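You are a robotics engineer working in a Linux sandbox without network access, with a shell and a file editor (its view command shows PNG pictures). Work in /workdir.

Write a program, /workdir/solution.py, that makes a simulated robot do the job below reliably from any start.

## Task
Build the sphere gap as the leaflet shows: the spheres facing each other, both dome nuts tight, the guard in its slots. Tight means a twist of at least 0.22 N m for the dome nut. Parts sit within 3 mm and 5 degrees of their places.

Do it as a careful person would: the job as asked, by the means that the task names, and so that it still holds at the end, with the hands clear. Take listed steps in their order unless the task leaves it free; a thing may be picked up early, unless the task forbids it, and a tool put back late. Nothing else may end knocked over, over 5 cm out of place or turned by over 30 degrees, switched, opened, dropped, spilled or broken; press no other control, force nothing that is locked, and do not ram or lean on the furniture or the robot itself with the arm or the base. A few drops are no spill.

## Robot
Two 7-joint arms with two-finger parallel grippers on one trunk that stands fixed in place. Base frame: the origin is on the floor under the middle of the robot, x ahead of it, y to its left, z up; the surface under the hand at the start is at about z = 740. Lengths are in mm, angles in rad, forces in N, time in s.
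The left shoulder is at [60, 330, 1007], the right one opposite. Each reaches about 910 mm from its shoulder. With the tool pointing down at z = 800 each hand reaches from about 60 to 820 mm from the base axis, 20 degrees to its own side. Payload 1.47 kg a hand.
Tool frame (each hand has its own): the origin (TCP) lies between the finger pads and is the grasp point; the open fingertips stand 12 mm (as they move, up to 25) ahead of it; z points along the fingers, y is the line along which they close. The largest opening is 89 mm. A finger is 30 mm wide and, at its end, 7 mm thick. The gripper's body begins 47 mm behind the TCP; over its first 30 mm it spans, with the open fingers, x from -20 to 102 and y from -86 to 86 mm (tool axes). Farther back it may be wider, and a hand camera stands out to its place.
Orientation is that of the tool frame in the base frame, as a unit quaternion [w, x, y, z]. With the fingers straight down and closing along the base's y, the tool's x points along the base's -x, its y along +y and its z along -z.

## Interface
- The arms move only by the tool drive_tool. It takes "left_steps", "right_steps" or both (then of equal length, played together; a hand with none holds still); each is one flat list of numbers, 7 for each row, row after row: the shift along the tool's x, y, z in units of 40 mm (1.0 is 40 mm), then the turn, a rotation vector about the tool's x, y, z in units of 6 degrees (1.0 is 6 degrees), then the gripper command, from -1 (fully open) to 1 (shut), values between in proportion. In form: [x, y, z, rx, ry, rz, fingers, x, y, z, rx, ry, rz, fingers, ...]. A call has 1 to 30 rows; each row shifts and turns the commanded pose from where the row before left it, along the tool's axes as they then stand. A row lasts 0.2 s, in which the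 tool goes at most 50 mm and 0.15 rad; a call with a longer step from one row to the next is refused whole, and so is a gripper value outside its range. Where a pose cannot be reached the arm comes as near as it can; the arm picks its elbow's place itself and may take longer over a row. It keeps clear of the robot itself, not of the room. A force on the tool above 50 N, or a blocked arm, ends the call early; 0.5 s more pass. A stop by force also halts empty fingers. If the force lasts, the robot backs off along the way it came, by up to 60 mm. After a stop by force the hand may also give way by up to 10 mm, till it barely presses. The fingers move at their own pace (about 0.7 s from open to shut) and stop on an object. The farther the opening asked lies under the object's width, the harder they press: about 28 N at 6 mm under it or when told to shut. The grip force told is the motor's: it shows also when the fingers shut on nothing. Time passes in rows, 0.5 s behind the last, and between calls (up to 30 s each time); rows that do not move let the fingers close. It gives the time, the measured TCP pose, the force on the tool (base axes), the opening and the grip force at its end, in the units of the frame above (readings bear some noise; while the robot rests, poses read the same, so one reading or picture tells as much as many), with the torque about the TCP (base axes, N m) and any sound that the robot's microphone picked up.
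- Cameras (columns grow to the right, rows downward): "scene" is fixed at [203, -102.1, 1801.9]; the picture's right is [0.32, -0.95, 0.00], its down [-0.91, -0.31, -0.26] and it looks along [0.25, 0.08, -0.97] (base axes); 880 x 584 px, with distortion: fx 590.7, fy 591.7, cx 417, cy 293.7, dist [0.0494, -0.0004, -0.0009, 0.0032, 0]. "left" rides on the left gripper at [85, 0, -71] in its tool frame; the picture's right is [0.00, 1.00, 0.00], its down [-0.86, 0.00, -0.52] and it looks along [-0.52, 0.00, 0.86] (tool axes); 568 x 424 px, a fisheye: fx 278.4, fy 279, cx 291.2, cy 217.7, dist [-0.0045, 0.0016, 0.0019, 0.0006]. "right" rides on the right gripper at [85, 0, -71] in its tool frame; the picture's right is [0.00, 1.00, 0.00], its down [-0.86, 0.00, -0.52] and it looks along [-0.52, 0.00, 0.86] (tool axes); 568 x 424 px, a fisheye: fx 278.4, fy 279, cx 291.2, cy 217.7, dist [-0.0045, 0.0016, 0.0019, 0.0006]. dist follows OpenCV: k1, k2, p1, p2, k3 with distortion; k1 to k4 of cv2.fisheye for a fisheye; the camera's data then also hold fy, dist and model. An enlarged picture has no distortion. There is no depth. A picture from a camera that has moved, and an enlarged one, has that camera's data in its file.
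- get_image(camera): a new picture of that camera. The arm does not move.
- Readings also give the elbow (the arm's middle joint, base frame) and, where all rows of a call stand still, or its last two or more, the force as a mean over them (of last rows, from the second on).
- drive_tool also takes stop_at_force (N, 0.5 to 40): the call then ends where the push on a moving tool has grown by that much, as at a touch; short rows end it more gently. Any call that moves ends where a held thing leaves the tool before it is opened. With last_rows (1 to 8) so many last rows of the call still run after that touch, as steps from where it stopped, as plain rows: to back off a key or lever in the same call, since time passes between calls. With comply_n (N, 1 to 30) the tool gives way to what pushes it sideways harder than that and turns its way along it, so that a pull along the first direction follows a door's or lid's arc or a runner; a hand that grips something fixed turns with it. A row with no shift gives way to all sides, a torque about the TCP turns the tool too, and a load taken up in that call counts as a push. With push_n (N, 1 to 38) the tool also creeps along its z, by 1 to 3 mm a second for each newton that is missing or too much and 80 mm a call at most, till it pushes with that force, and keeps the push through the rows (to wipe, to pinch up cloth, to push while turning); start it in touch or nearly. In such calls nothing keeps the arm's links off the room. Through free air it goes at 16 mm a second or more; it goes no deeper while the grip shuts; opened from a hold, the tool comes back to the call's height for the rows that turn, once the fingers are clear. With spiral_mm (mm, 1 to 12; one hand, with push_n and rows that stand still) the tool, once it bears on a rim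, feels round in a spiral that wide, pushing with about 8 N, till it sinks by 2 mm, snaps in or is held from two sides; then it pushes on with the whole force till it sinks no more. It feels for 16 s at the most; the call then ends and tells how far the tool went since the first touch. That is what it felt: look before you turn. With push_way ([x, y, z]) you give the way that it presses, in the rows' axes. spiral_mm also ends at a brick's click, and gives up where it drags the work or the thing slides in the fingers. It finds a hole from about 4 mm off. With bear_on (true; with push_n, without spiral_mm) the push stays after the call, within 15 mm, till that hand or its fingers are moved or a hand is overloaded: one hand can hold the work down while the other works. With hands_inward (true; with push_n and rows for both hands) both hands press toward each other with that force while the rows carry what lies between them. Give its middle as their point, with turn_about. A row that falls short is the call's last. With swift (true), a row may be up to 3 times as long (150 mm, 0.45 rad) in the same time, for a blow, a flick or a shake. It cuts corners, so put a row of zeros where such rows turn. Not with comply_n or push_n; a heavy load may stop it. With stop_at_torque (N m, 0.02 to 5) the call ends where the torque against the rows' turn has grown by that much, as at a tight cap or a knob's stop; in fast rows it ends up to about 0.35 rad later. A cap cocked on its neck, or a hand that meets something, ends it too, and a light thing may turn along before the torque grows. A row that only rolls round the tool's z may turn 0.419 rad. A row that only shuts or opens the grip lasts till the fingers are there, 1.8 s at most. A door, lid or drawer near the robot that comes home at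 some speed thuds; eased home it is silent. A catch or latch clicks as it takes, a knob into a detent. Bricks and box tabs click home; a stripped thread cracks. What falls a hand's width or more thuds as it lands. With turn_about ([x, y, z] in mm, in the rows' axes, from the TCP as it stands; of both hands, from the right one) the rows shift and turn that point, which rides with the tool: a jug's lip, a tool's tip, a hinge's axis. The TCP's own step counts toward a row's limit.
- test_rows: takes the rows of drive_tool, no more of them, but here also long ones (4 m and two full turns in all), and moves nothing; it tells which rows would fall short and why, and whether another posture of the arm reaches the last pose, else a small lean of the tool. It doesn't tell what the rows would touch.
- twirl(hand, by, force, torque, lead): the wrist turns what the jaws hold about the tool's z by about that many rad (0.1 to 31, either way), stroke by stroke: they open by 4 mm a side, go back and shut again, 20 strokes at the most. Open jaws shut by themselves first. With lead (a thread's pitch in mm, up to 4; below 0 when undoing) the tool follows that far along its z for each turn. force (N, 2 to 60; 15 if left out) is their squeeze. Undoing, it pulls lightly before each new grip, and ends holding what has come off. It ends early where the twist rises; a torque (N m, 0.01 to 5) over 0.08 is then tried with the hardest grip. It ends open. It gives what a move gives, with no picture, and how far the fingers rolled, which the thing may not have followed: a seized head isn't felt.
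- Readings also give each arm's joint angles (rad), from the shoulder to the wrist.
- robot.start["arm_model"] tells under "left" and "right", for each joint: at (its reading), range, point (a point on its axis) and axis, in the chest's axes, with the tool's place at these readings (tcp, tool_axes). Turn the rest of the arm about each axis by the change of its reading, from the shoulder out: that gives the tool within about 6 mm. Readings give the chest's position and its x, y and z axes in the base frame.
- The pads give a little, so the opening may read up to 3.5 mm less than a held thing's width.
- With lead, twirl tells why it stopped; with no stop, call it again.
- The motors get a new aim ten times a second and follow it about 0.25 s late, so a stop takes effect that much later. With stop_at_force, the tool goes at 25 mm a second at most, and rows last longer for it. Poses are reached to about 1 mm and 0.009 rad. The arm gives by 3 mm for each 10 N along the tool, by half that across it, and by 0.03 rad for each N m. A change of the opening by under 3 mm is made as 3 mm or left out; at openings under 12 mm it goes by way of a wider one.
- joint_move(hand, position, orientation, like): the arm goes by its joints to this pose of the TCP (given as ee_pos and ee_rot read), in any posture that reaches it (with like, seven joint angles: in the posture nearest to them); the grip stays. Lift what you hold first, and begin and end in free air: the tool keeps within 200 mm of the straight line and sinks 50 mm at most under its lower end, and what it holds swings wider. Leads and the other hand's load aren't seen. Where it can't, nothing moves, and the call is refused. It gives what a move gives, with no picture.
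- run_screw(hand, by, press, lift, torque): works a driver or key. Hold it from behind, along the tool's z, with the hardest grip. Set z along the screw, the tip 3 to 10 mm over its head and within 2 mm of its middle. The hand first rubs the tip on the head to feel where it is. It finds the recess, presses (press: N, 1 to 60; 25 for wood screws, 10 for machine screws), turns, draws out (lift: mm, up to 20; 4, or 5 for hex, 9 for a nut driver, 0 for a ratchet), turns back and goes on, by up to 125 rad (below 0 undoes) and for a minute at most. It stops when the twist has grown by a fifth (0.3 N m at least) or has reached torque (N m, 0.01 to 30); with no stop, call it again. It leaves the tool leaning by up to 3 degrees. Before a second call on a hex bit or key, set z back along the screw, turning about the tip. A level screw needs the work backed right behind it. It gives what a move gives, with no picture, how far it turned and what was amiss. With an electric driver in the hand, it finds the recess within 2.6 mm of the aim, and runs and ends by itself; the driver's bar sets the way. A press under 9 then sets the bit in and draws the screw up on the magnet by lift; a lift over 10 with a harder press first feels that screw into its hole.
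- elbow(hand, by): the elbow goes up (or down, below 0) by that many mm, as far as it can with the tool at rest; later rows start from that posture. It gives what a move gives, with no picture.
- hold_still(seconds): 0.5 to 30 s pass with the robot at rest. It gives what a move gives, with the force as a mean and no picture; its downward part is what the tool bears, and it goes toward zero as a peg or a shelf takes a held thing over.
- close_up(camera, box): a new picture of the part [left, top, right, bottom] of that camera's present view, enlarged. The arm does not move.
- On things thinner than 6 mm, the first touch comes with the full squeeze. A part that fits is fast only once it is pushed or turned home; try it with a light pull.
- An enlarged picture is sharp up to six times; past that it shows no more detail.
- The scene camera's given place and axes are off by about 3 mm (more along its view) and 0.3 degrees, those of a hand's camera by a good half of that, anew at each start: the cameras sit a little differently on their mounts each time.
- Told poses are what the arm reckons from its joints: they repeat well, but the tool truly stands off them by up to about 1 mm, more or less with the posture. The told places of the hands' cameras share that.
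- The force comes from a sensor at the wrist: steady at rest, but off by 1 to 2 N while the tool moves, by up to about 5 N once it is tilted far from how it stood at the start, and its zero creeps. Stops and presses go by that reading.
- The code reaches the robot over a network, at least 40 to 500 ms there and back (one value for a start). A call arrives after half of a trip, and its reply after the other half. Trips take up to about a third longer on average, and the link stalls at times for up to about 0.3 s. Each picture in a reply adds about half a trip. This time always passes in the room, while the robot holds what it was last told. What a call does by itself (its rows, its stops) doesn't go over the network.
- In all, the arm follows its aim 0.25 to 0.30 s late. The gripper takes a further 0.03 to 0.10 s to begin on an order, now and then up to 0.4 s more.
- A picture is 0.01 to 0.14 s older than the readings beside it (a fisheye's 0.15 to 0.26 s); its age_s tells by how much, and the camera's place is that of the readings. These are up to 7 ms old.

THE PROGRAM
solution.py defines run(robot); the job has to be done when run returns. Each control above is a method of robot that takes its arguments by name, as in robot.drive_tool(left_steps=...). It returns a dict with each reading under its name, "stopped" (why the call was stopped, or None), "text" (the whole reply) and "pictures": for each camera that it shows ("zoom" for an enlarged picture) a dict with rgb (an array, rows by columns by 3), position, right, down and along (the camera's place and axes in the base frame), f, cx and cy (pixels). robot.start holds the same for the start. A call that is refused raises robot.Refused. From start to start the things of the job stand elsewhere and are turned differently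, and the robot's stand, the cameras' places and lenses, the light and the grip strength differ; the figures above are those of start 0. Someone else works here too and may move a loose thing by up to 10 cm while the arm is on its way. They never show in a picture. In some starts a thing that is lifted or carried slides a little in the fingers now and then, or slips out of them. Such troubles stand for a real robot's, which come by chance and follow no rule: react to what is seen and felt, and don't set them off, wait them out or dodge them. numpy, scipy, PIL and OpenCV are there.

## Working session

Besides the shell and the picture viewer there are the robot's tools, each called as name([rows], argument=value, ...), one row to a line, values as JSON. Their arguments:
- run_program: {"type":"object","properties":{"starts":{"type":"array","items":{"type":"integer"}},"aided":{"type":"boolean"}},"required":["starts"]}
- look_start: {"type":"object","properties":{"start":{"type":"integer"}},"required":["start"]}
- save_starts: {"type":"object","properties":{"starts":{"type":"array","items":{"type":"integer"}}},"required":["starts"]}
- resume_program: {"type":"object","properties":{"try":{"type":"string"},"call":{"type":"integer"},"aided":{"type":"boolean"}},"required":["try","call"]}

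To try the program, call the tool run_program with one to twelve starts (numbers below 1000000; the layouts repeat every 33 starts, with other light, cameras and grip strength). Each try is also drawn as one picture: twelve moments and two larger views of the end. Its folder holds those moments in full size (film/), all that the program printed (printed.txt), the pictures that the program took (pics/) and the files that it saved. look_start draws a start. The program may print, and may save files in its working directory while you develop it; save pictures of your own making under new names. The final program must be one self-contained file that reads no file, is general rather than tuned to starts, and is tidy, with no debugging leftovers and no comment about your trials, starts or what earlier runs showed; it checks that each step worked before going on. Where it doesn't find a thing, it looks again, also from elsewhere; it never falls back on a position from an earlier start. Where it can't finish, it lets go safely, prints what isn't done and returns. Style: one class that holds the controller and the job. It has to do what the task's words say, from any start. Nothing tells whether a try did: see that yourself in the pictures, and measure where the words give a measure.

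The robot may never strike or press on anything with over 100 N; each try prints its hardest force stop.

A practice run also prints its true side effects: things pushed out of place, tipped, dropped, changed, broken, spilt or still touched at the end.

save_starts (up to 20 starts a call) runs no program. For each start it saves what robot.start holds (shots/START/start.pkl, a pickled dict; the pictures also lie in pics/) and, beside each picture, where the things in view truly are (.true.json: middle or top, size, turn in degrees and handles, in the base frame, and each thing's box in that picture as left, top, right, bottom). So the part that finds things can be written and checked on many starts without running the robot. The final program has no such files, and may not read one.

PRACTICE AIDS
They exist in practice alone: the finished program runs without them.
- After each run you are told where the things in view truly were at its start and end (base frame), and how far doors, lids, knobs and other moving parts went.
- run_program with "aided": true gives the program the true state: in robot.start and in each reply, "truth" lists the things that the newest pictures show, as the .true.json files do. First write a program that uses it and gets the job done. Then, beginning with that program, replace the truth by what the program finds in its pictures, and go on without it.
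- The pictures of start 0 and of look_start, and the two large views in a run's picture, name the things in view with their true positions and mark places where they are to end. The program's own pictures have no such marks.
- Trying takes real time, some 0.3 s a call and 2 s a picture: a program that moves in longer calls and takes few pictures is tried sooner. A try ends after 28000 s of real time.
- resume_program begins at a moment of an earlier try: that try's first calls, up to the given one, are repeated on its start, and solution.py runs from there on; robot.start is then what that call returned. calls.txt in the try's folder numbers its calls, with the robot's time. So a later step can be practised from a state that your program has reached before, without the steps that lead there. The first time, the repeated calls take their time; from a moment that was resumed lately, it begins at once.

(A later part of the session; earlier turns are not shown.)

```bash
cd /workdir && cat dev/lib.py dev/xc.py dev/xb.sh dev/e3.py dev/t2.py dev/t6.py
```

```text
import glob,pickle,time,os,sys
for _f in sorted(glob.glob('/workdir/dev/[a-z]_*.py')): exec(compile(open(_f).read(),_f,'exec'))
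np.set_printoptions(precision=2,suppress=True,linewidth=170)
def load(s):
    V=pickle.load(open(sorted(glob.glob(f'/workdir/runs/*_start{s}/views.pkl'))[-1],'rb'))
    out=[]
    for p in V:
        v=make_view(p,p['tool'],p['opening']); v.tag=p['tag']; v.side=p['hand']; out.append(v)
    T={}
    for p in V:
        for t in p['truth']: T[(t['name'],tuple(t['centre']))]=t
    return out,list(T.values())
def draw(view,things,others=(),scale=1):
    im=cv2.resize(np.ascontiguousarray(view.rgb),None,fx=scale,fy=scale,interpolation=cv2.INTER_CUBIC)
    for m,F in things:
        l=outline(m,F,view,others)
        for p,r in zip((pixels(view,l.places)+0.5)*scale-0.5,l.rim): cv2.circle(im,(int(p[0]*16),int(p[1]*16)),12,(0,255,0) if r else (0,255,255),-1,cv2.LINE_AA,4)
    return im
def sheet(ims,cols=3,f='/workdir/pics/a.png',size=None):
    if size: ims=[cv2.resize(i,None,fx=size/max(i.shape),fy=size/max(i.shape),interpolation=cv2.INTER_AREA) for i in ims]
    H=max(i.shape[0] for i in ims); W=max(i.shape[1] for i in ims)
    S=np.zeros((H*((len(ims)+cols-1)//cols),W*cols,3),np.uint8)
    for k,i in enumerate(ims): S[H*(k//cols):H*(k//cols)+i.shape[0],W*(k%cols):W*(k%cols)+i.shape[1]]=i
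    cv2.imwrite(f,S[:,:,::-1])
NAMES={'electrode post':'post','sphere electrode':'electrode','dome nut':'nut','spark guard':'guard','electrode holder':'holder'}
MID={'post':62,'electrode':4.5,'nut':12,'guard':84,'holder':20}
def truth_frames(t):
    k=NAMES[t['name']]; B=pose(t['centre'])@spin('z',t['yaw']); c=pose((0,0,-MID[k]))
    if k=='electrode': return [B@spin('y',90-p)@c for p in (4,-4,0,-12,12,-20,20)]
    if k=='post' and t['tilt']>3: return [B@spin('y',r)@spin('x',s*t['tilt'])@c for s in (1,-1) for r in (0,15,-15)]
    return [B@c]
STARTS=[99,103,104,108,112,113,117,119,121,126,130]
def true_base(T):
    h=[t for t in T if t['name']=='arrester housing'][0]['centre']; return pose((h[0]-20,h[1]+410,740))@spin('z',90)
def prepared(s):
    """wide views, calibrated and painted"""
    V,T=load(s); W=[v for v in V if v.tag=='wide']; B=true_base(T); out={}
    for h in HANDS:
        mine=[v for v in W if v.side==h]; C,Bh=camera_mount(B,mine,[v for v in V if v.side==h and v.tag=='base']); out[h]=(C,Bh)
        tint=table_tint(mine)
        for v in V:
            if v.side==h: v.camera=v.told@C
        for v in mine:
            read_paints(v,tint); v.open[covered(v,carry(v.tool,HM.skin),HM.parts)]=0
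    return V,W,T,out
HM=shape(hand_pieces(89)[:-5],6)
import pickle, time
np.set_printoptions(precision=2,suppress=True,linewidth=170)
class X:
    def __init__(self, robot):
        self.robot=robot; self.state=dict(robot.start); self.arms={}; self.views=[]
        self.opening={h:0. if self.state[h+'_finger_force']>10 else self.state[h+'_gripper_width'] for h in HANDS}; self.cam={h:np.eye(4) for h in HANDS}; self.n=0
        chest=pose(self.state['chest position']); chest[:3,:3]=np.array(self.state['chest axes']).T
        for h in HANDS:
            m=robot.start.get('arm_model',ARM_MODEL)[h]; tool=pose(m['tcp']); tool[:3,:3]=np.array(m['tool_axes']).T
            self.arms[h]=Record(points=np.array(m['point']),axes=unit(np.array(m['axis'])),zero=np.array(m['at']),range=np.array(m['range']),tool=tool,chest=chest)
    def call(self,name,**k):
        r=getattr(self.robot,name)(**k); self.state.update(r); self.n+=1; return r
    def tool(self,h):
        w,x,y,z=self.state[h+'_ee_rot']; return pose(self.state[h+'_ee_pos'],Rotation.from_quat([x,y,z,w]).as_rotvec())
    def way(self,h,end):
        start=self.tool(h); best=None
        for laps in (0,1,-1):
            if abs(wrapped(lean_and_yaw(end)[1]-lean_and_yaw(start)[1])+2*np.pi*laps)>2*np.pi: continue
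            q,room=follow(self.arms[h],np.array(self.state[h+'_joint angles']),between(start,end,np.linspace(0,1,13)[1:],laps))
            if best is None or room>best[0]: best=(room,laps,q)
            if room>0.1: break
        return best
    def go(self,h,T,step=47,turn=0.145,**opt):
        laps=self.way(h,T)[1]
        p=between(self.tool(h),T,np.linspace(0,1,41),laps); d=inverse(p[:-1])@p[1:]
        n=max(1,int(np.ceil(40*max(length(d[:,:3,3]).max()/step,Rotation.from_matrix(d[:,:3,:3]).magnitude().max()/turn))))
        p=between(self.tool(h),T,np.linspace(0,1,n+1),laps); d=inverse(p[:-1])@p[1:]
        rows=np.c_[d[:,:3,3]/40,Rotation.from_matrix(d[:,:3,:3]).as_rotvec(degrees=True)/6,np.full(n,1-2*self.opening[h]/89)]
        for i in range(0,n,30):
            r=self.call('drive_tool',**{h+'_steps':rows[i:i+30].ravel().tolist()},**opt)
            if r['stopped']: return r['stopped']
    def fine(self,h,T,**k):
        self.go(h,T,**k)
        for _ in range(2):
            d=inverse(self.tool(h))@T
            if length(d[:3,3])<0.25 and length(turn_of(d))<0.003: break
            self.go(h,T)
    def grip(self,h,w):
        self.opening[h]=w; self.call('drive_tool',**{h+'_steps':[0,0,0,0,0,0,1-2*w/89]*2})
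    def say(self,h,tag):
        s=self.state; T=self.tool(h); l,y=lean_and_yaw(T)
        print(self.n,tag,T[:3,3],'lean',np.degrees(l[:2]),'yaw %.1f'%np.degrees(y),'F',s[h+'_force'],'M',s[h+'_wrist_torque'],'w',s[h+'_gripper_width'],s[h+'_finger_force'],(s['stopped'] or '')[:60])
    def shot(self,h,box=None,tag=''):
        r=self.call('close_up',camera=h,box=box) if box else self.call('get_image',camera=h)
        p=dict(r['pictures']['zoom' if box else h]); p['hand']=h; p['tool']=self.tool(h); p['opening']=self.state[h+'_gripper_width']; p['tag']=tag; p['truth']=r.get('truth')
        self.views.append(p); v=make_view(p,p['tool'],p['opening']); v.side=h; v.camera=v.told@self.cam[h]; return v
    def zoom(self,h,P,rad,tag=''):
        d=carry(inverse(self.tool(h)),np.array([P],float))[0]-CAMERA_PLACE; a=np.radians(31.1)
        c=np.array([d[1],d@[-np.cos(a),0,-np.sin(a)],d@[-np.sin(a),0,np.cos(a)]]); rr=np.hypot(*c[:2])
        u=c[:2]/rr*np.arctan2(rr,c[2])*278.7+[291.2,217.7]; w=max(40,278.7*np.arctan(rad/length(d)))
        box=[int(max(0,u[0]-w)),int(max(0,u[1]-w)),int(min(568,u[0]+w)),int(min(424,u[1]+w))]
        if box[2]-box[0]>30 and box[3]-box[1]>30: return self.shot(h,box,tag)
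    def save(self): pickle.dump(self.views,open('views.pkl','wb'))
    def calibrate(self,h,B,views):
        """joint fit of camera offset and base pose"""
        C=np.eye(4); m=SHAPES['base']; B0=B
        for span,width in [(6,2.5),(4,1.5),(3,1),(2,.6),(2,.5)]:
            H=np.diag(1/np.array([20,20,.1,.001,.001,.1,2,2,2.5,.003,.003,.003])**2); d0=inverse(B0)@B
            g=-H@np.r_[d0[:3,3],turn_of(d0),C[:3,3],turn_of(C)]
            for v in views:
                v.camera=v.told@C; l=edge_marks(m,B,v,(),span)
                gaps,firm=pulled(l,np.zeros(len(l.index)),width); w=firm*l.weights/(4*(0.25+l.grain**2))
                J=np.c_[levers(l,B),-levers(l,v.camera)]; H+=J.T@(J*w[:,None]); g+=J.T@(w*gaps)
            d=np.linalg.solve(H,g); B=B@pose(d[:3],d[3:6]); C=C@pose(d[6:9],d[9:])
        self.cam[h]=C; print('cal',h,C[:3,3],np.degrees(turn_of(C)),'base',B[:3,3],np.degrees(turn_of(B)))
        return B
def down(p,yaw): return pose(p)@spin('z',yaw)@DOWNWARD
def yaw_of(F): return np.degrees(np.arctan2(F[1,0],F[0,0]))
def show(tag,F): print(tag,F[:3,3],'x',F[:3,0],'z',F[:3,2])

def run(robot):
    g=X(robot)
    try: job(g)
    finally: g.save()
L,R='left','right'
cd /workdir; cat dev/[a-c]_*.py dev/xarm.py dev/xc.py dev/$1.py > solution.py
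import pickle, time
class G:
    def __init__(self, robot):
        self.robot=robot; self.state=dict(robot.start); self.opening={h:89. for h in HANDS}; self.arms={}; self.views=[]
        chest=pose(self.state['chest position']); chest[:3,:3]=np.array(self.state['chest axes']).T
        for h in HANDS:
            m=robot.start['arm_model'][h]; tool=pose(m['tcp']); tool[:3,:3]=np.array(m['tool_axes']).T
            self.arms[h]=Record(points=np.array(m['point']),axes=unit(np.array(m['axis'])),zero=np.array(m['at']),range=np.array(m['range']),tool=tool,chest=chest)
    def call(self,name,**k):
        r=getattr(self.robot,name)(**k); self.state.update(r); return r
    def tool(self,h):
        w,x,y,z=self.state[h+'_ee_rot']; return pose(self.state[h+'_ee_pos'],Rotation.from_quat([x,y,z,w]).as_rotvec())
    def way(self,h,end):
        start=self.tool(h); best=None
        for laps in (0,1,-1):
            if abs(wrapped(lean_and_yaw(end)[1]-lean_and_yaw(start)[1])+2*np.pi*laps)>2*np.pi: continue
            q,room=follow(self.arms[h],np.array(self.state[h+'_joint angles']),between(start,end,np.linspace(0,1,13)[1:],laps))
            if best is None or room>best[0]: best=(room,laps,q)
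            if room>0.1: break
        return best
    def go(self,targets):
        plan={h:self.way(h,T) for h,T in targets.items()}
        n=1
        for h,T in targets.items():
            p=between(self.tool(h),T,np.linspace(0,1,41),plan[h][1]); d=inverse(p[:-1])@p[1:]
            n=max(n,int(np.ceil(40*max(length(d[:,:3,3]).max()/47,Rotation.from_matrix(d[:,:3,:3]).magnitude().max()/0.145))))
        rows={}
        for h,T in targets.items():
            p=between(self.tool(h),T,np.linspace(0,1,n+1),plan[h][1]); d=inverse(p[:-1])@p[1:]
            rows[h]=np.c_[d[:,:3,3]/40,Rotation.from_matrix(d[:,:3,:3]).as_rotvec(degrees=True)/6,np.full(n,1-2*self.opening[h]/89)]
        for i in range(0,n,30):
            r=self.call('drive_tool',**{h+'_steps':v[i:i+30].ravel().tolist() for h,v in rows.items()})
            if r['stopped']: print('STOP',r['stopped'])
    def shot(self,h,box=None,tag=''):
        r=self.call('close_up',camera=h,box=box) if box else self.call('get_image',camera=h)
        p=dict(r['pictures']['zoom' if box else h]); p['hand']=h; p['tool']=self.tool(h); p['opening']=self.state[h+'_gripper_width']; p['tag']=tag; p['truth']=r.get('truth')
        self.views.append(p)
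    def zoom(self,h,P,rad,tag=''):
        d=carry(inverse(self.tool(h)),np.array([P],float))[0]-CAMERA_PLACE; a=np.radians(31.1)
        c=np.array([d[1],d@[-np.cos(a),0,-np.sin(a)],d@[-np.sin(a),0,np.cos(a)]]); rr=np.hypot(*c[:2])
        u=c[:2]/rr*np.arctan2(rr,c[2])*278.7+[291.2,217.7]; w=max(40,278.7*np.arctan(rad/length(d)))
        box=[int(max(0,u[0]-w)),int(max(0,u[1]-w)),int(min(568,u[0]+w)),int(min(424,u[1]+w))]
        if box[2]-box[0]>30 and box[3]-box[1]>30: self.shot(h,box,tag)
def run(robot):
    g=G(robot)
    tr=robot.start['truth']; tr=tr if isinstance(tr,list) else tr['things']
    # rough base place from the wide start pictures: red-brown blob near the middle
    best=None
    xs,ys=np.arange(300,700,4.),np.arange(-300,350,4.)
    P=np.stack(np.meshgrid(xs,ys,[754.],indexing='ij'),-1)[:,:,0]; acc=0
    for h in HANDS:
        c=robot.start['pictures'][h]; d=P-c['position']; x,y,z=d@c['right'],d@c['down'],d@c['along']; r=np.hypot(x,y); th=np.arctan2(r,z)
        im=cv2.remap(c['rgb'],np.float32(c['cx']+c['f']*x/r*th),np.float32(c['cy']+c['f']*y/r*th),1).astype(float)+5
        acc=acc+((im[...,0]/im[...,1]>1.25)&(im[...,1]/im[...,2]<1.3))
    s=ndimage.uniform_filter(acc*1.,(27,60),mode='constant'); i,j=np.unravel_index(s.argmax(),s.shape); bx,by=xs[i],ys[j]
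    for k,(dx,dy,yaw) in enumerate([(-110,170,15),(-60,190,100),(50,160,185),(-20,260,275)]):
        g.go({h:pose((bx+dx,by+s*dy,1075))@spin('z',s*yaw)@DOWNWARD for h,s in HANDS.items()})
        for h in HANDS: g.shot(h,tag='wide')
        if k in(0,2):
            for h in HANDS: g.zoom(h,[bx,by,760],135,'base')
        if ZOOMS and k!=1:
            for t in {(t['name'],tuple(t['centre'])):t for v in g.views for t in v['truth']}.values():
                rad={'electrode post':75,'sphere electrode':80,'dome nut':40,'spark guard':105,'electrode holder':130}.get(t['name'])
                if rad: g.zoom('left' if t['centre'][1]>by else 'right',t['centre'],rad,t['name'])
    pickle.dump(g.views,open('views.pkl','wb'))
from lib import *
ref=pickle.load(open('ref.pkl','rb'))
HM=shape(hand_pieces(89)[:-5],6)
def err(k,F,s):
    best=None
    for kk,G in ref[s]:
        if kk!=k: continue
        m=SHAPES[k].middle[None]; d=length(carry(F,m)-carry(G,m))[0]
        a=np.degrees(np.arccos(np.clip(F[:3,2]@G[:3,2],-1,1))); y=np.degrees(np.arccos(min(1,abs(F[:3,0]@G[:3,0])))) if k not in('nut','electrode') else 0
        if best is None or d<best[0]: best=(d,a,y)
    return best
for s in ([int(a) for a in sys.argv[1:]] or ref):
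    V,T=load(s); W=[v for v in V if v.tag=='wide']; t0=time.time()
    for h in HANDS:
        tint=table_tint([v for v in W if v.side==h])
        for v in W:
            if v.side==h:
                read_paints(v,tint); m=HM; v.open[covered(v,carry(v.tool,m.skin),m.parts)]=0
    things=[]; out=f'{s} '
    for k,n in (('base',1),('leaflet',1),('holder',1),('guard',1),('post',2),('electrode',2),('nut',2)):
        st=KINDS[k].step; t1=time.time()
        if k=='base': P=grid(np.arange(330,700,st),np.arange(-250,300,st))
        else: P=grid(np.arange(-230,320,st),np.arange(-400,380,st))+things[0].frame[:3,3]*(1,1,0)
        C=candidates(k,P,W,3*n)
        for i in range(n+(n>1)):
            sc=likeness(SHAPES[k],np.array(C),W); F=C.pop(sc.argmax())
            if i==n: out+='(next %.2f) '%sc.max(); break
            G,met=fitted(SHAPES[k],F,W,things,reach=8,slack=np.array(KINDS[k].spread)+[0,0,.3,.002,.002,.002],pivot=pose(carry(F,SHAPES[k].middle[None])[0]))
            th=Record(kind=k,shape=SHAPES[k],frame=G); things.append(th); claim(th,W)
            out+='%s %.2f %.0f/%.0f/%.0f>%.0f/%.0f/%.0f '%(k[:2],sc.max(),*err(k,F,s),*err(k,G,s))
    print(out,'%.0fs'%(time.time()-t0),flush=True)
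    if len(sys.argv)==2:
        cols=np.array([(90,90,90),(255,220,0),(255,255,150),(255,100,0),(160,120,60),(120,0,0),(200,60,120),(220,220,255),(0,0,0),(255,255,255),(0,200,255)],float)
        sheet([x for v in W[4:7] for x in (draw(v,[(t.shape,t.frame) for t in things]),(np.einsum('phw,pc->hwc',v.paints,cols)+(1-v.paints.sum(0))[...,None]*[0,90,0]).astype(np.uint8))],2)
from lib import *
ref={}; C=[]; E=[]
for s in [0,23]+STARTS:
    V,W,T,cal=prepared(s); things=[('base',true_base(T))]
    C.append([np.r_[c[:3,3],np.degrees(turn_of(c))] for c,b in cal.values()]); E.append([b[:2,3]-things[0][1][:2,3] for c,b in cal.values()]); o=f'{s} '
    for t in T:
        if t['name']=='leaflet' and t['centre'][1]>things[0][1][1,3]-300: things.append(('leaflet',pose((t['centre'][0],t['centre'][1],740))@spin('z',t['yaw'])@pose((0,-96.5,0))@spin('x',-30)))
        if t['name'] not in NAMES: continue
        k=NAMES[t['name']]; Z=[v for v in V if v.tag==t['name']] or W
        r=max((fitted(SHAPES[k],F,Z,reach=4,slack=(1,1,1,.1,.1,.1)) for F in truth_frames(t)),key=lambda r:r[1]); things.append((k,r[0]))
    ref[s]=things
    for k,F in things: o+='%s %.2f/%.2f '%(k[:2],likeness(SHAPES[k],F[None],W)[0],fitted(SHAPES[k],F,W,reach=4,slack=(2,2,2,.02,.02,.02))[1])
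    print(o)
pickle.dump(ref,open('ref.pkl','wb')); print(np.mean(C,0),np.std(C,0),np.mean(E,0),np.std(E,0))
```

```bash
cd /workdir && python3 lst.py | head -80; cat lst.py; cat dev/x3.py dev/x5.py dev/x6.py dev/x7.py
```

```text
== 0 [203.0, -102.1, 1801.9] 590.7
    dome nut [367.0, -114.0, 752.0] 49.0 0 [34.0, 34.0, 24.0] 
    dome nut [466.0, -130.0, 752.0] -88.0 0 [34.0, 34.0, 24.0] 
    electrode holder [529.0, 216.0, 760.0] -78.0 0 [110.0, 210.0, 40.0] 
    electrode post [419.0, 15.0, 802.0] -16.0 0 [52.0, 38.0, 124.0] 
    electrode post [708.0, 260.0, 759.0] -62.0 90 [52.0, 38.0, 124.0] 
    leaflet [767.0, -56.0, 873.0] -89.0 0 [420.0, 193.0, 265.0] 
    spark guard [527.0, -224.0, 824.0] -129.0 0 [80.0, 68.0, 168.0] 
    sphere electrode [395.0, 152.0, 757.0] -100.0 4 [131.0, 40.0, 40.0] 
    sphere electrode [571.0, 95.0, 764.0] -8.0 12 [131.0, 40.0, 40.0] 
== 1 [51.1, 908.4, 1513.1] 790.9
    dome nut [423.0, -158.0, 752.0] -85.0 0 [34.0, 34.0, 24.0] 
    dome nut [635.0, -325.0, 752.0] 76.0 0 [34.0, 34.0, 24.0] 
    electrode holder [506.0, 164.0, 760.0] -92.0 0 [110.0, 210.0, 40.0] 
    electrode post [434.0, -67.0, 802.0] 113.0 0 [52.0, 38.0, 124.0] 
    electrode post [611.0, 215.0, 812.0] -5.0 0 [52.0, 38.0, 124.0] 
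    leaflet [752.0, -62.0, 873.0] -86.0 0 [420.0, 193.0, 265.0] 
    spark guard [542.0, -310.0, 824.0] 7.0 0 [80.0, 68.0, 168.0] 
    sphere electrode [394.0, 162.0, 761.0] -107.0 1 [131.0, 40.0, 40.0] 
    sphere electrode [638.0, -2.0, 757.0] 96.0 101 [131.0, 40.0, 40.0] 
== 2 [100.2, -133.6, 1741.9] 764.6
    dome nut [336.0, -149.0, 752.0] -148.0 0  
    dome nut [361.0, -339.0, 752.0] -29.0 0  
    electrode holder [431.0, 238.0, 760.0] -94.0 0  
    electrode post [450.0, 285.0, 812.0] -69.0 0  
    electrode post [583.0, 100.0, 802.0] 162.0 0  
    leaflet [724.0, -10.0, 873.0] -90.0 0  
    spark guard [518.0, -235.0, 824.0] -74.0 0  
    sphere electrode [327.0, 180.0, 761.0] -160.0 1  
    sphere electrode [362.0, 45.0, 757.0] -23.0 4  
== 3 [154.9, -952.2, 1599.1] 790.9
    dome nut [388.0, -211.0, 752.0] 37.0 0  
    dome nut [450.0, -287.0, 752.0] 109.0 0  
    electrode holder [427.0, 286.0, 760.0] -84.0 0  
    electrode post [311.0, 285.0, 802.0] -99.0 0  
    electrode post [317.0, 161.0, 802.0] -33.0 0  
    leaflet [733.0, 43.0, 873.0] -85.0 0  
    spark guard [503.0, -161.0, 824.0] -20.0 0  
    sphere electrode [403.0, -54.0, 757.0] 99.0 4  
    sphere electrode [423.0, 281.0, 777.0] -84.0 0  
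== 4 [267.1, -632.0, 1370.5] 790.9
    dome nut [360.0, -57.0, 752.0] 103.0 0  
    dome nut [377.0, 108.0, 752.0] 171.0 0  
    electrode holder [433.0, 326.0, 760.0] -91.0 0  
    electrode post [408.0, 179.0, 802.0] 28.0 0  
    electrode post [545.0, 259.0, 802.0] -13.0 0  
    leaflet [751.0, -9.0, 873.0] -87.0 0  
    spark guard [551.0, -130.0, 824.0] -64.0 0  
    sphere electrode [375.0, 23.0, 763.0] -164.0 3  
    sphere electrode [624.0, 40.0, 757.0] 78.0 100  
== 5 [-48.9, 1299.4, 1760.7] 790.9
    dome nut [410.0, -182.0, 752.0] 4.0 0  
    dome nut [525.0, -126.0, 752.0] 150.0 0  
    electrode holder [484.0, 262.0, 760.0] -85.0 0  
    electrode post [327.0, 259.0, 802.0] -15.0 0  
    electrode post [540.0, 188.0, 802.0] 25.0 0  
    leaflet [724.0, 40.0, 873.0] -90.0 0  
    spark guard [509.0, -246.0, 824.0] -158.0 0  
    sphere electrode [346.0, 90.0, 757.0] 128.0 4  
    sphere electrode [535.0, 65.0, 767.0] 29.0 113  
== 6 [-28.0, 989.2, 1564.6] 790.9
    dome nut [316.0, -24.0, 752.0] -179.0 0  
    dome nut [539.0, -168.0, 752.0] -174.0 0  
    electrode holder [361.0, 311.0, 760.0] -77.0 0  
    electrode post [374.0, 184.0, 802.0] 155.0 0  
    electrode post [481.0, 306.0, 802.0] -174.0 0  
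    leaflet [668.0, 113.0, 873.0] -90.0 0  
    spark guard [363.0, -128.0, 824.0] -93.0 0  
    sphere electrode [315.0, 102.0, 757.0] 0.0 4  
    sphere electrode [484.0, 66.0, 767.0] -17.0 9  
== 7 [97.4, 612.2, 1364.3] 719.0
    dome nut [322.0, -75.0, 752.0] -179.0 0  
    dome nut [572.0, 68.0, 752.0] -111.0 0  
    electrode holder [470.0, 272.0, 760.0] -90.0 0  
    electrode post [326.0, 183.0, 802.0] -29.0 0  
    electrode post [399.0, -23.0, 802.0] 148.0 0  
    leaflet [718.0, 38.0, 873.0] -87.0 0  
    spark guard [523.0, -260.0, 824.0] 20.0 0  
    sphere electrode [347.0, 55.0, 757.0] -10.0 4  
    sphere electrode [442.0, 180.0, 757.0] 23.0 118  
import json,sys,glob,os
for s in sorted(int(x) for x in os.listdir('shots')):
    th={}
    for c in ['scene','left','right']:
        for t in json.load(open(f'shots/{s}/pics/000_{c}.true.json'))['things']:
            th[(t['name'],tuple(t['centre']))]=t
    sc=json.load(open(f'shots/{s}/pics/000_scene.json'))
    print('==',s,sc['position'],sc['f'])
    for k in sorted(th):
        t=th[k]
        if t['name'] in('varistor','arrester housing'): continue
        print('   ',t['name'],t['centre'],t['yaw'],t['tilt'], t['size'] if s<2 else '', {k:v for k,v in t.items() if k not in ('name','centre','yaw','tilt','size','box','foot_top_z')} or '')
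def touch(g,h,p,yaw,tag,up=12):
    g.go(h,down((p[0],p[1],900),yaw)); g.fine(h,down((p[0],p[1],p[2]+25.1+up),yaw))
    g.go(h,down((p[0],p[1],p[2]+25.1-4),yaw),step=1,stop_at_force=4)
    g.call('drive_tool',**{h+'_steps':[0,0,0,0,0,0,1]*4},push_n=6); g.call('hold_still',seconds=0.6)
    print('touch',tag,round(g.tool(h)[2,3]-25.1,2),g.state[h+'_force'])
    g.go(h,down((p[0],p[1],900),yaw))
def job(g):
    g.cam[L]=pose((-0.8,-2.87,-1),np.radians([-0.4,0.17,0.12]))
    T=g.tool(L); g.go(L,raised(T,-26),step=1.5,stop_at_force=8); g.say(L,'in'); g.grip(L,45); g.go(L,raised(T,50)); g.grip(L,0)
    touch(g,L,(490,65,880),90,'stud') if 0 else None
    for p,yaw,tag in [((490,-10,754),90,'plate'),((490,-85,772),90,'socket'),((458,-10,763),90,'slot'),((400,-70,740),90,'table'),((575,-40,740),90,'table')]: touch(g,L,p,yaw,tag)
    g.grip(L,50)
    F=pose((362,45,757))@spin('z',-23)@spin('y',86)@pose((0,0,-4.5)); V=[]
    for yaw in (247,157):
        g.fine(L,down((330,58,900),yaw)); V.append(g.zoom(L,[362,45,757],80,'el'))
    F,met=fitted(SHAPES['electrode'],F,V,slack=(3,3,3,.1,.1,.001)); show('el',F); print(met)
    z=F[:3,2]; y=unit(np.cross(-UP,z)); E=np.eye(4); E[:3,0]=z; E[:3,1]=y; E[:3,2]=np.cross(z,y); E[:3,3]=F[:3,3]-45*z
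    T=E@pose((0,0,-16)); g.fine(L,raised(T,30)); g.fine(L,T,step=10); g.zoom(L,F[:3,3],70,'around')
    g.grip(L,0); g.say(L,'gripped'); held=inverse(g.tool(L))@F; show('held0',held)
    g.go(L,raised(T,50),step=15); g.call('hold_still',seconds=1); g.say(L,'lifted')
    v=g.zoom(L,(g.tool(L)@held)[:3,3]+z*15,70,'held'); g.shot(L,tag='held')
    F2,met=fitted(SHAPES['electrode'],g.tool(L)@held,[v],slack=(3,3,3,.1,.1,.001)); held=inverse(g.tool(L))@F2; show('held1',held); print(met)
    g.go(L,raised(T,170),step=25)
    # place
    z=held[:3,2]; y=unit(np.cross([0,0,1],z)); K=np.eye(4); K[:3,0]=z; K[:3,1]=y; K[:3,2]=np.cross(z,y); K[:3,3]=held[:3,3]
    T=down((489.6,65.3,756+109),90)@inverse(K)
    g.go(L,raised(T,50),step=25); g.fine(L,raised(T,26)); g.say(L,'over'); v=g.zoom(L,[490,50,880],60,'over')
    F2,met=fitted(SHAPES['electrode'],g.tool(L)@held,[v],slack=(3,3,3,.1,.1,.001)); show('held2',inverse(g.tool(L))@F2); print(met)
    g.go(L,raised(T,-4),step=1.5,stop_at_force=4); g.say(L,'in'); print('short',g.tool(L)[2,3]-T[2,3]); g.zoom(L,[490,50,865],60,'in')
def job(g):
    T=g.tool(L); g.grip(L,42); g.say(L,'open'); g.go(L,raised(T,2)); g.zoom(L,[490,65,880],40,'a')
    for k in range(4):
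        r=g.call('twirl',hand=L,by=8,force=15,torque=0.3,lead=1.5); g.opening[L]=g.state['left_gripper_width']; g.say(L,'twirl'); print(r['text'][:330].replace('\n',' | ')); print([k for k in r if not k.startswith(('left','right'))], r['t']); g.zoom(L,[490,65,880],40,'a')
        if r['stopped']: break
    print(r['text'][-400:])
def roll(g,h,ang,step,lead=0,**k):
    n=int(np.ceil(abs(ang)/step)); row=[0,0,lead*ang/n/360/40,0,0,ang/n/6,1-2*g.opening[h]/89]
    r=g.call('drive_tool',**{h+'_steps':row*n},**k); return r['stopped']
def job(g):
    T=g.tool(L); g.grip(L,44); P=T[:3,3]+UP*2; tot=0
    for k in range(8):
        g.fine(L,down(P,290)); g.grip(L,0); g.say(L,'grip'); y0=lean_and_yaw(g.tool(L))[1]
        st=roll(g,L,270,15,1.5,stop_at_torque=0.1); g.say(L,'turned'); 
        if st: print(st,g.state.get('text')[-200:].replace('\n','|')); break
        g.grip(L,44); P=P-UP*1.5*0.75; roll(g,L,-270,23)
    for k in range(14):
        roll(g,L,4,2,1.5); s=g.state; print('yaw %.1f'%np.degrees(lean_and_yaw(g.tool(L))[1]),s['left_wrist_torque'],s['left_force'],s.get('sound'),[l for l in s['text'].split('\n') if 'sound' in l or 'hear' in l])
    g.zoom(L,[490,65,880],40,'a'); g.grip(L,44); g.say(L,'open'); g.zoom(L,[490,65,880],40,'a')
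def job(g):
    g.go(L,raised(g.tool(L),150)); g.go(L,down((400,400,1075),0)); V=[]
    for yaw in (-10,-100,-190,-280):
        g.fine(R,down((470,-40,1030),yaw)); V.append(g.zoom(R,[490,-10,760],135,'base'))
    B=g.calibrate(R,pose((490,-10,740))@spin('z',90),V)
    F=pose((518,-235,740))@spin('z',-74); V=[]
    for yaw in (-164,-74):
        g.fine(R,down((518,-235,990),yaw)); V.append(g.zoom(R,[518,-235,830],90,'guard'))
    F,met=fitted(SHAPES['guard'],F,V,slack=(3,3,1,.01,.01,.1)); show('guard',F); print(met)
    T=F@down((0,0,145),0); g.fine(R,raised(T,40)); g.fine(R,T,step=10); g.zoom(R,F[:3,3]+UP*100,70,'around')
    g.grip(R,0); g.say(R,'gripped'); held=inverse(g.tool(R))@F; show('held0',held)
    g.go(R,raised(T,170),step=25); g.call('hold_still',seconds=1); g.say(R,'lifted')
    v=g.zoom(R,(g.tool(R)@held)[:3,3]+UP*100,70,'held')
    F2,met=fitted(SHAPES['guard'],g.tool(R)@held,[v],slack=(3,3,3,.03,.03,.03)); show('held1',inverse(g.tool(R))@F2); print(met)
    T=B@pose((0,0,16))@spin('z',180)@inverse(held); g.go(R,raised(T,155),step=25); g.fine(R,raised(T,15),step=20); g.say(R,'over'); v=g.zoom(R,[490,-10,820],80,'over')
    F2,met=fitted(SHAPES['guard'],g.tool(R)@held,[v],slack=(3,3,3,.03,.03,.03)); show('held2',inverse(g.tool(R))@F2); print(met)
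    g.go(R,raised(T,-4),step=1.5,stop_at_force=6); g.say(R,'in'); print('short',g.tool(R)[2,3]-T[2,3]); g.zoom(R,[490,-10,770],50,'in')Traceback (most recent call last):
  File "/workdir/lst.py", line 12, in <module>
    print('   ',t['name'],t['centre'],t['yaw'],t['tilt'], t['size'] if s<2 else '', {k:v for k,v in t.items() if k not in ('name','centre','yaw','tilt','size','box','foot_top_z')} or '')
    ~~~~~^^^^^^^^^^^^^^^^^^^^^^^^^^^^^^^^^^^^^^^^^^^^^^^^^^^^^^^^^^^^^^^^^^^^^^^^^^^^^^^^^^^^^^^^^^^^^^^^^^^^^^^^^^^^^^^^^^^^^^^^^^^^^^^^^^^^^^^^^^^^^^^^^^^^^^^^^^^^^^^^^^^^^^^^^^^^^^^^^
BrokenPipeError: [Errno 32] Broken pipe
```

View /workdir/start0/pics/000_scene.png

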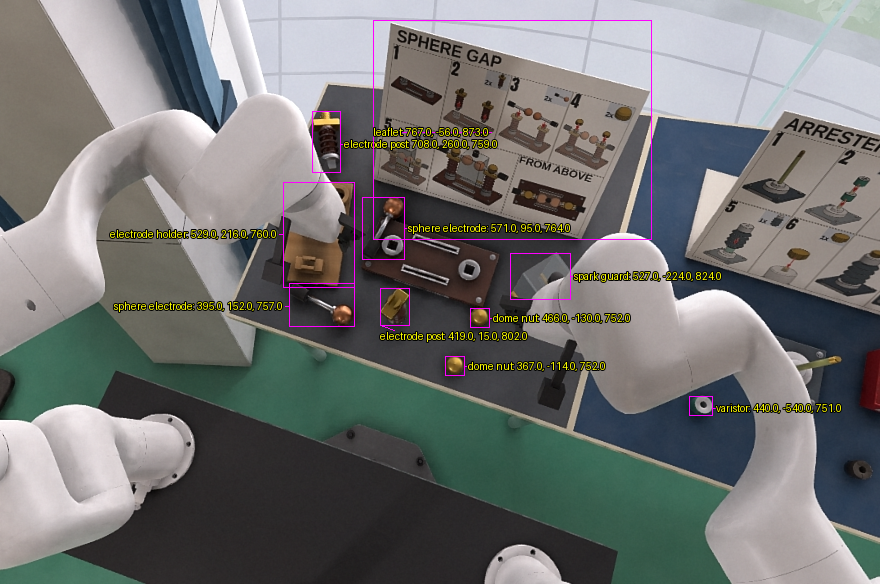

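View /workdir/start0/pics/000_left.png

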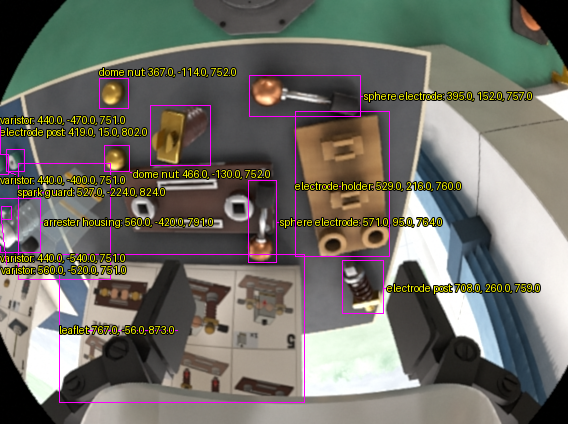

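```bash
cd /workdir && (cat dev/a_geom.py; echo "ZOOMS=True"; cat dev/e3.py) > solution.py && python3 -c "import solution" && du -sh runs && df -h . | tail -1 && ls runs
```

```text
726M	runs
/dev/vda        252G  2.3G   79G   3% /
002_start1
004_start0
005_start0
006_start0
007_start0
007_start23
008_start103
008_start104
008_start108
008_start112
008_start113
008_start117
008_start119
008_start121
008_start126
008_start130
008_start99
009_start2
010_start2
011_start2
012_start2
013_start2
014_start2
015_start2
```

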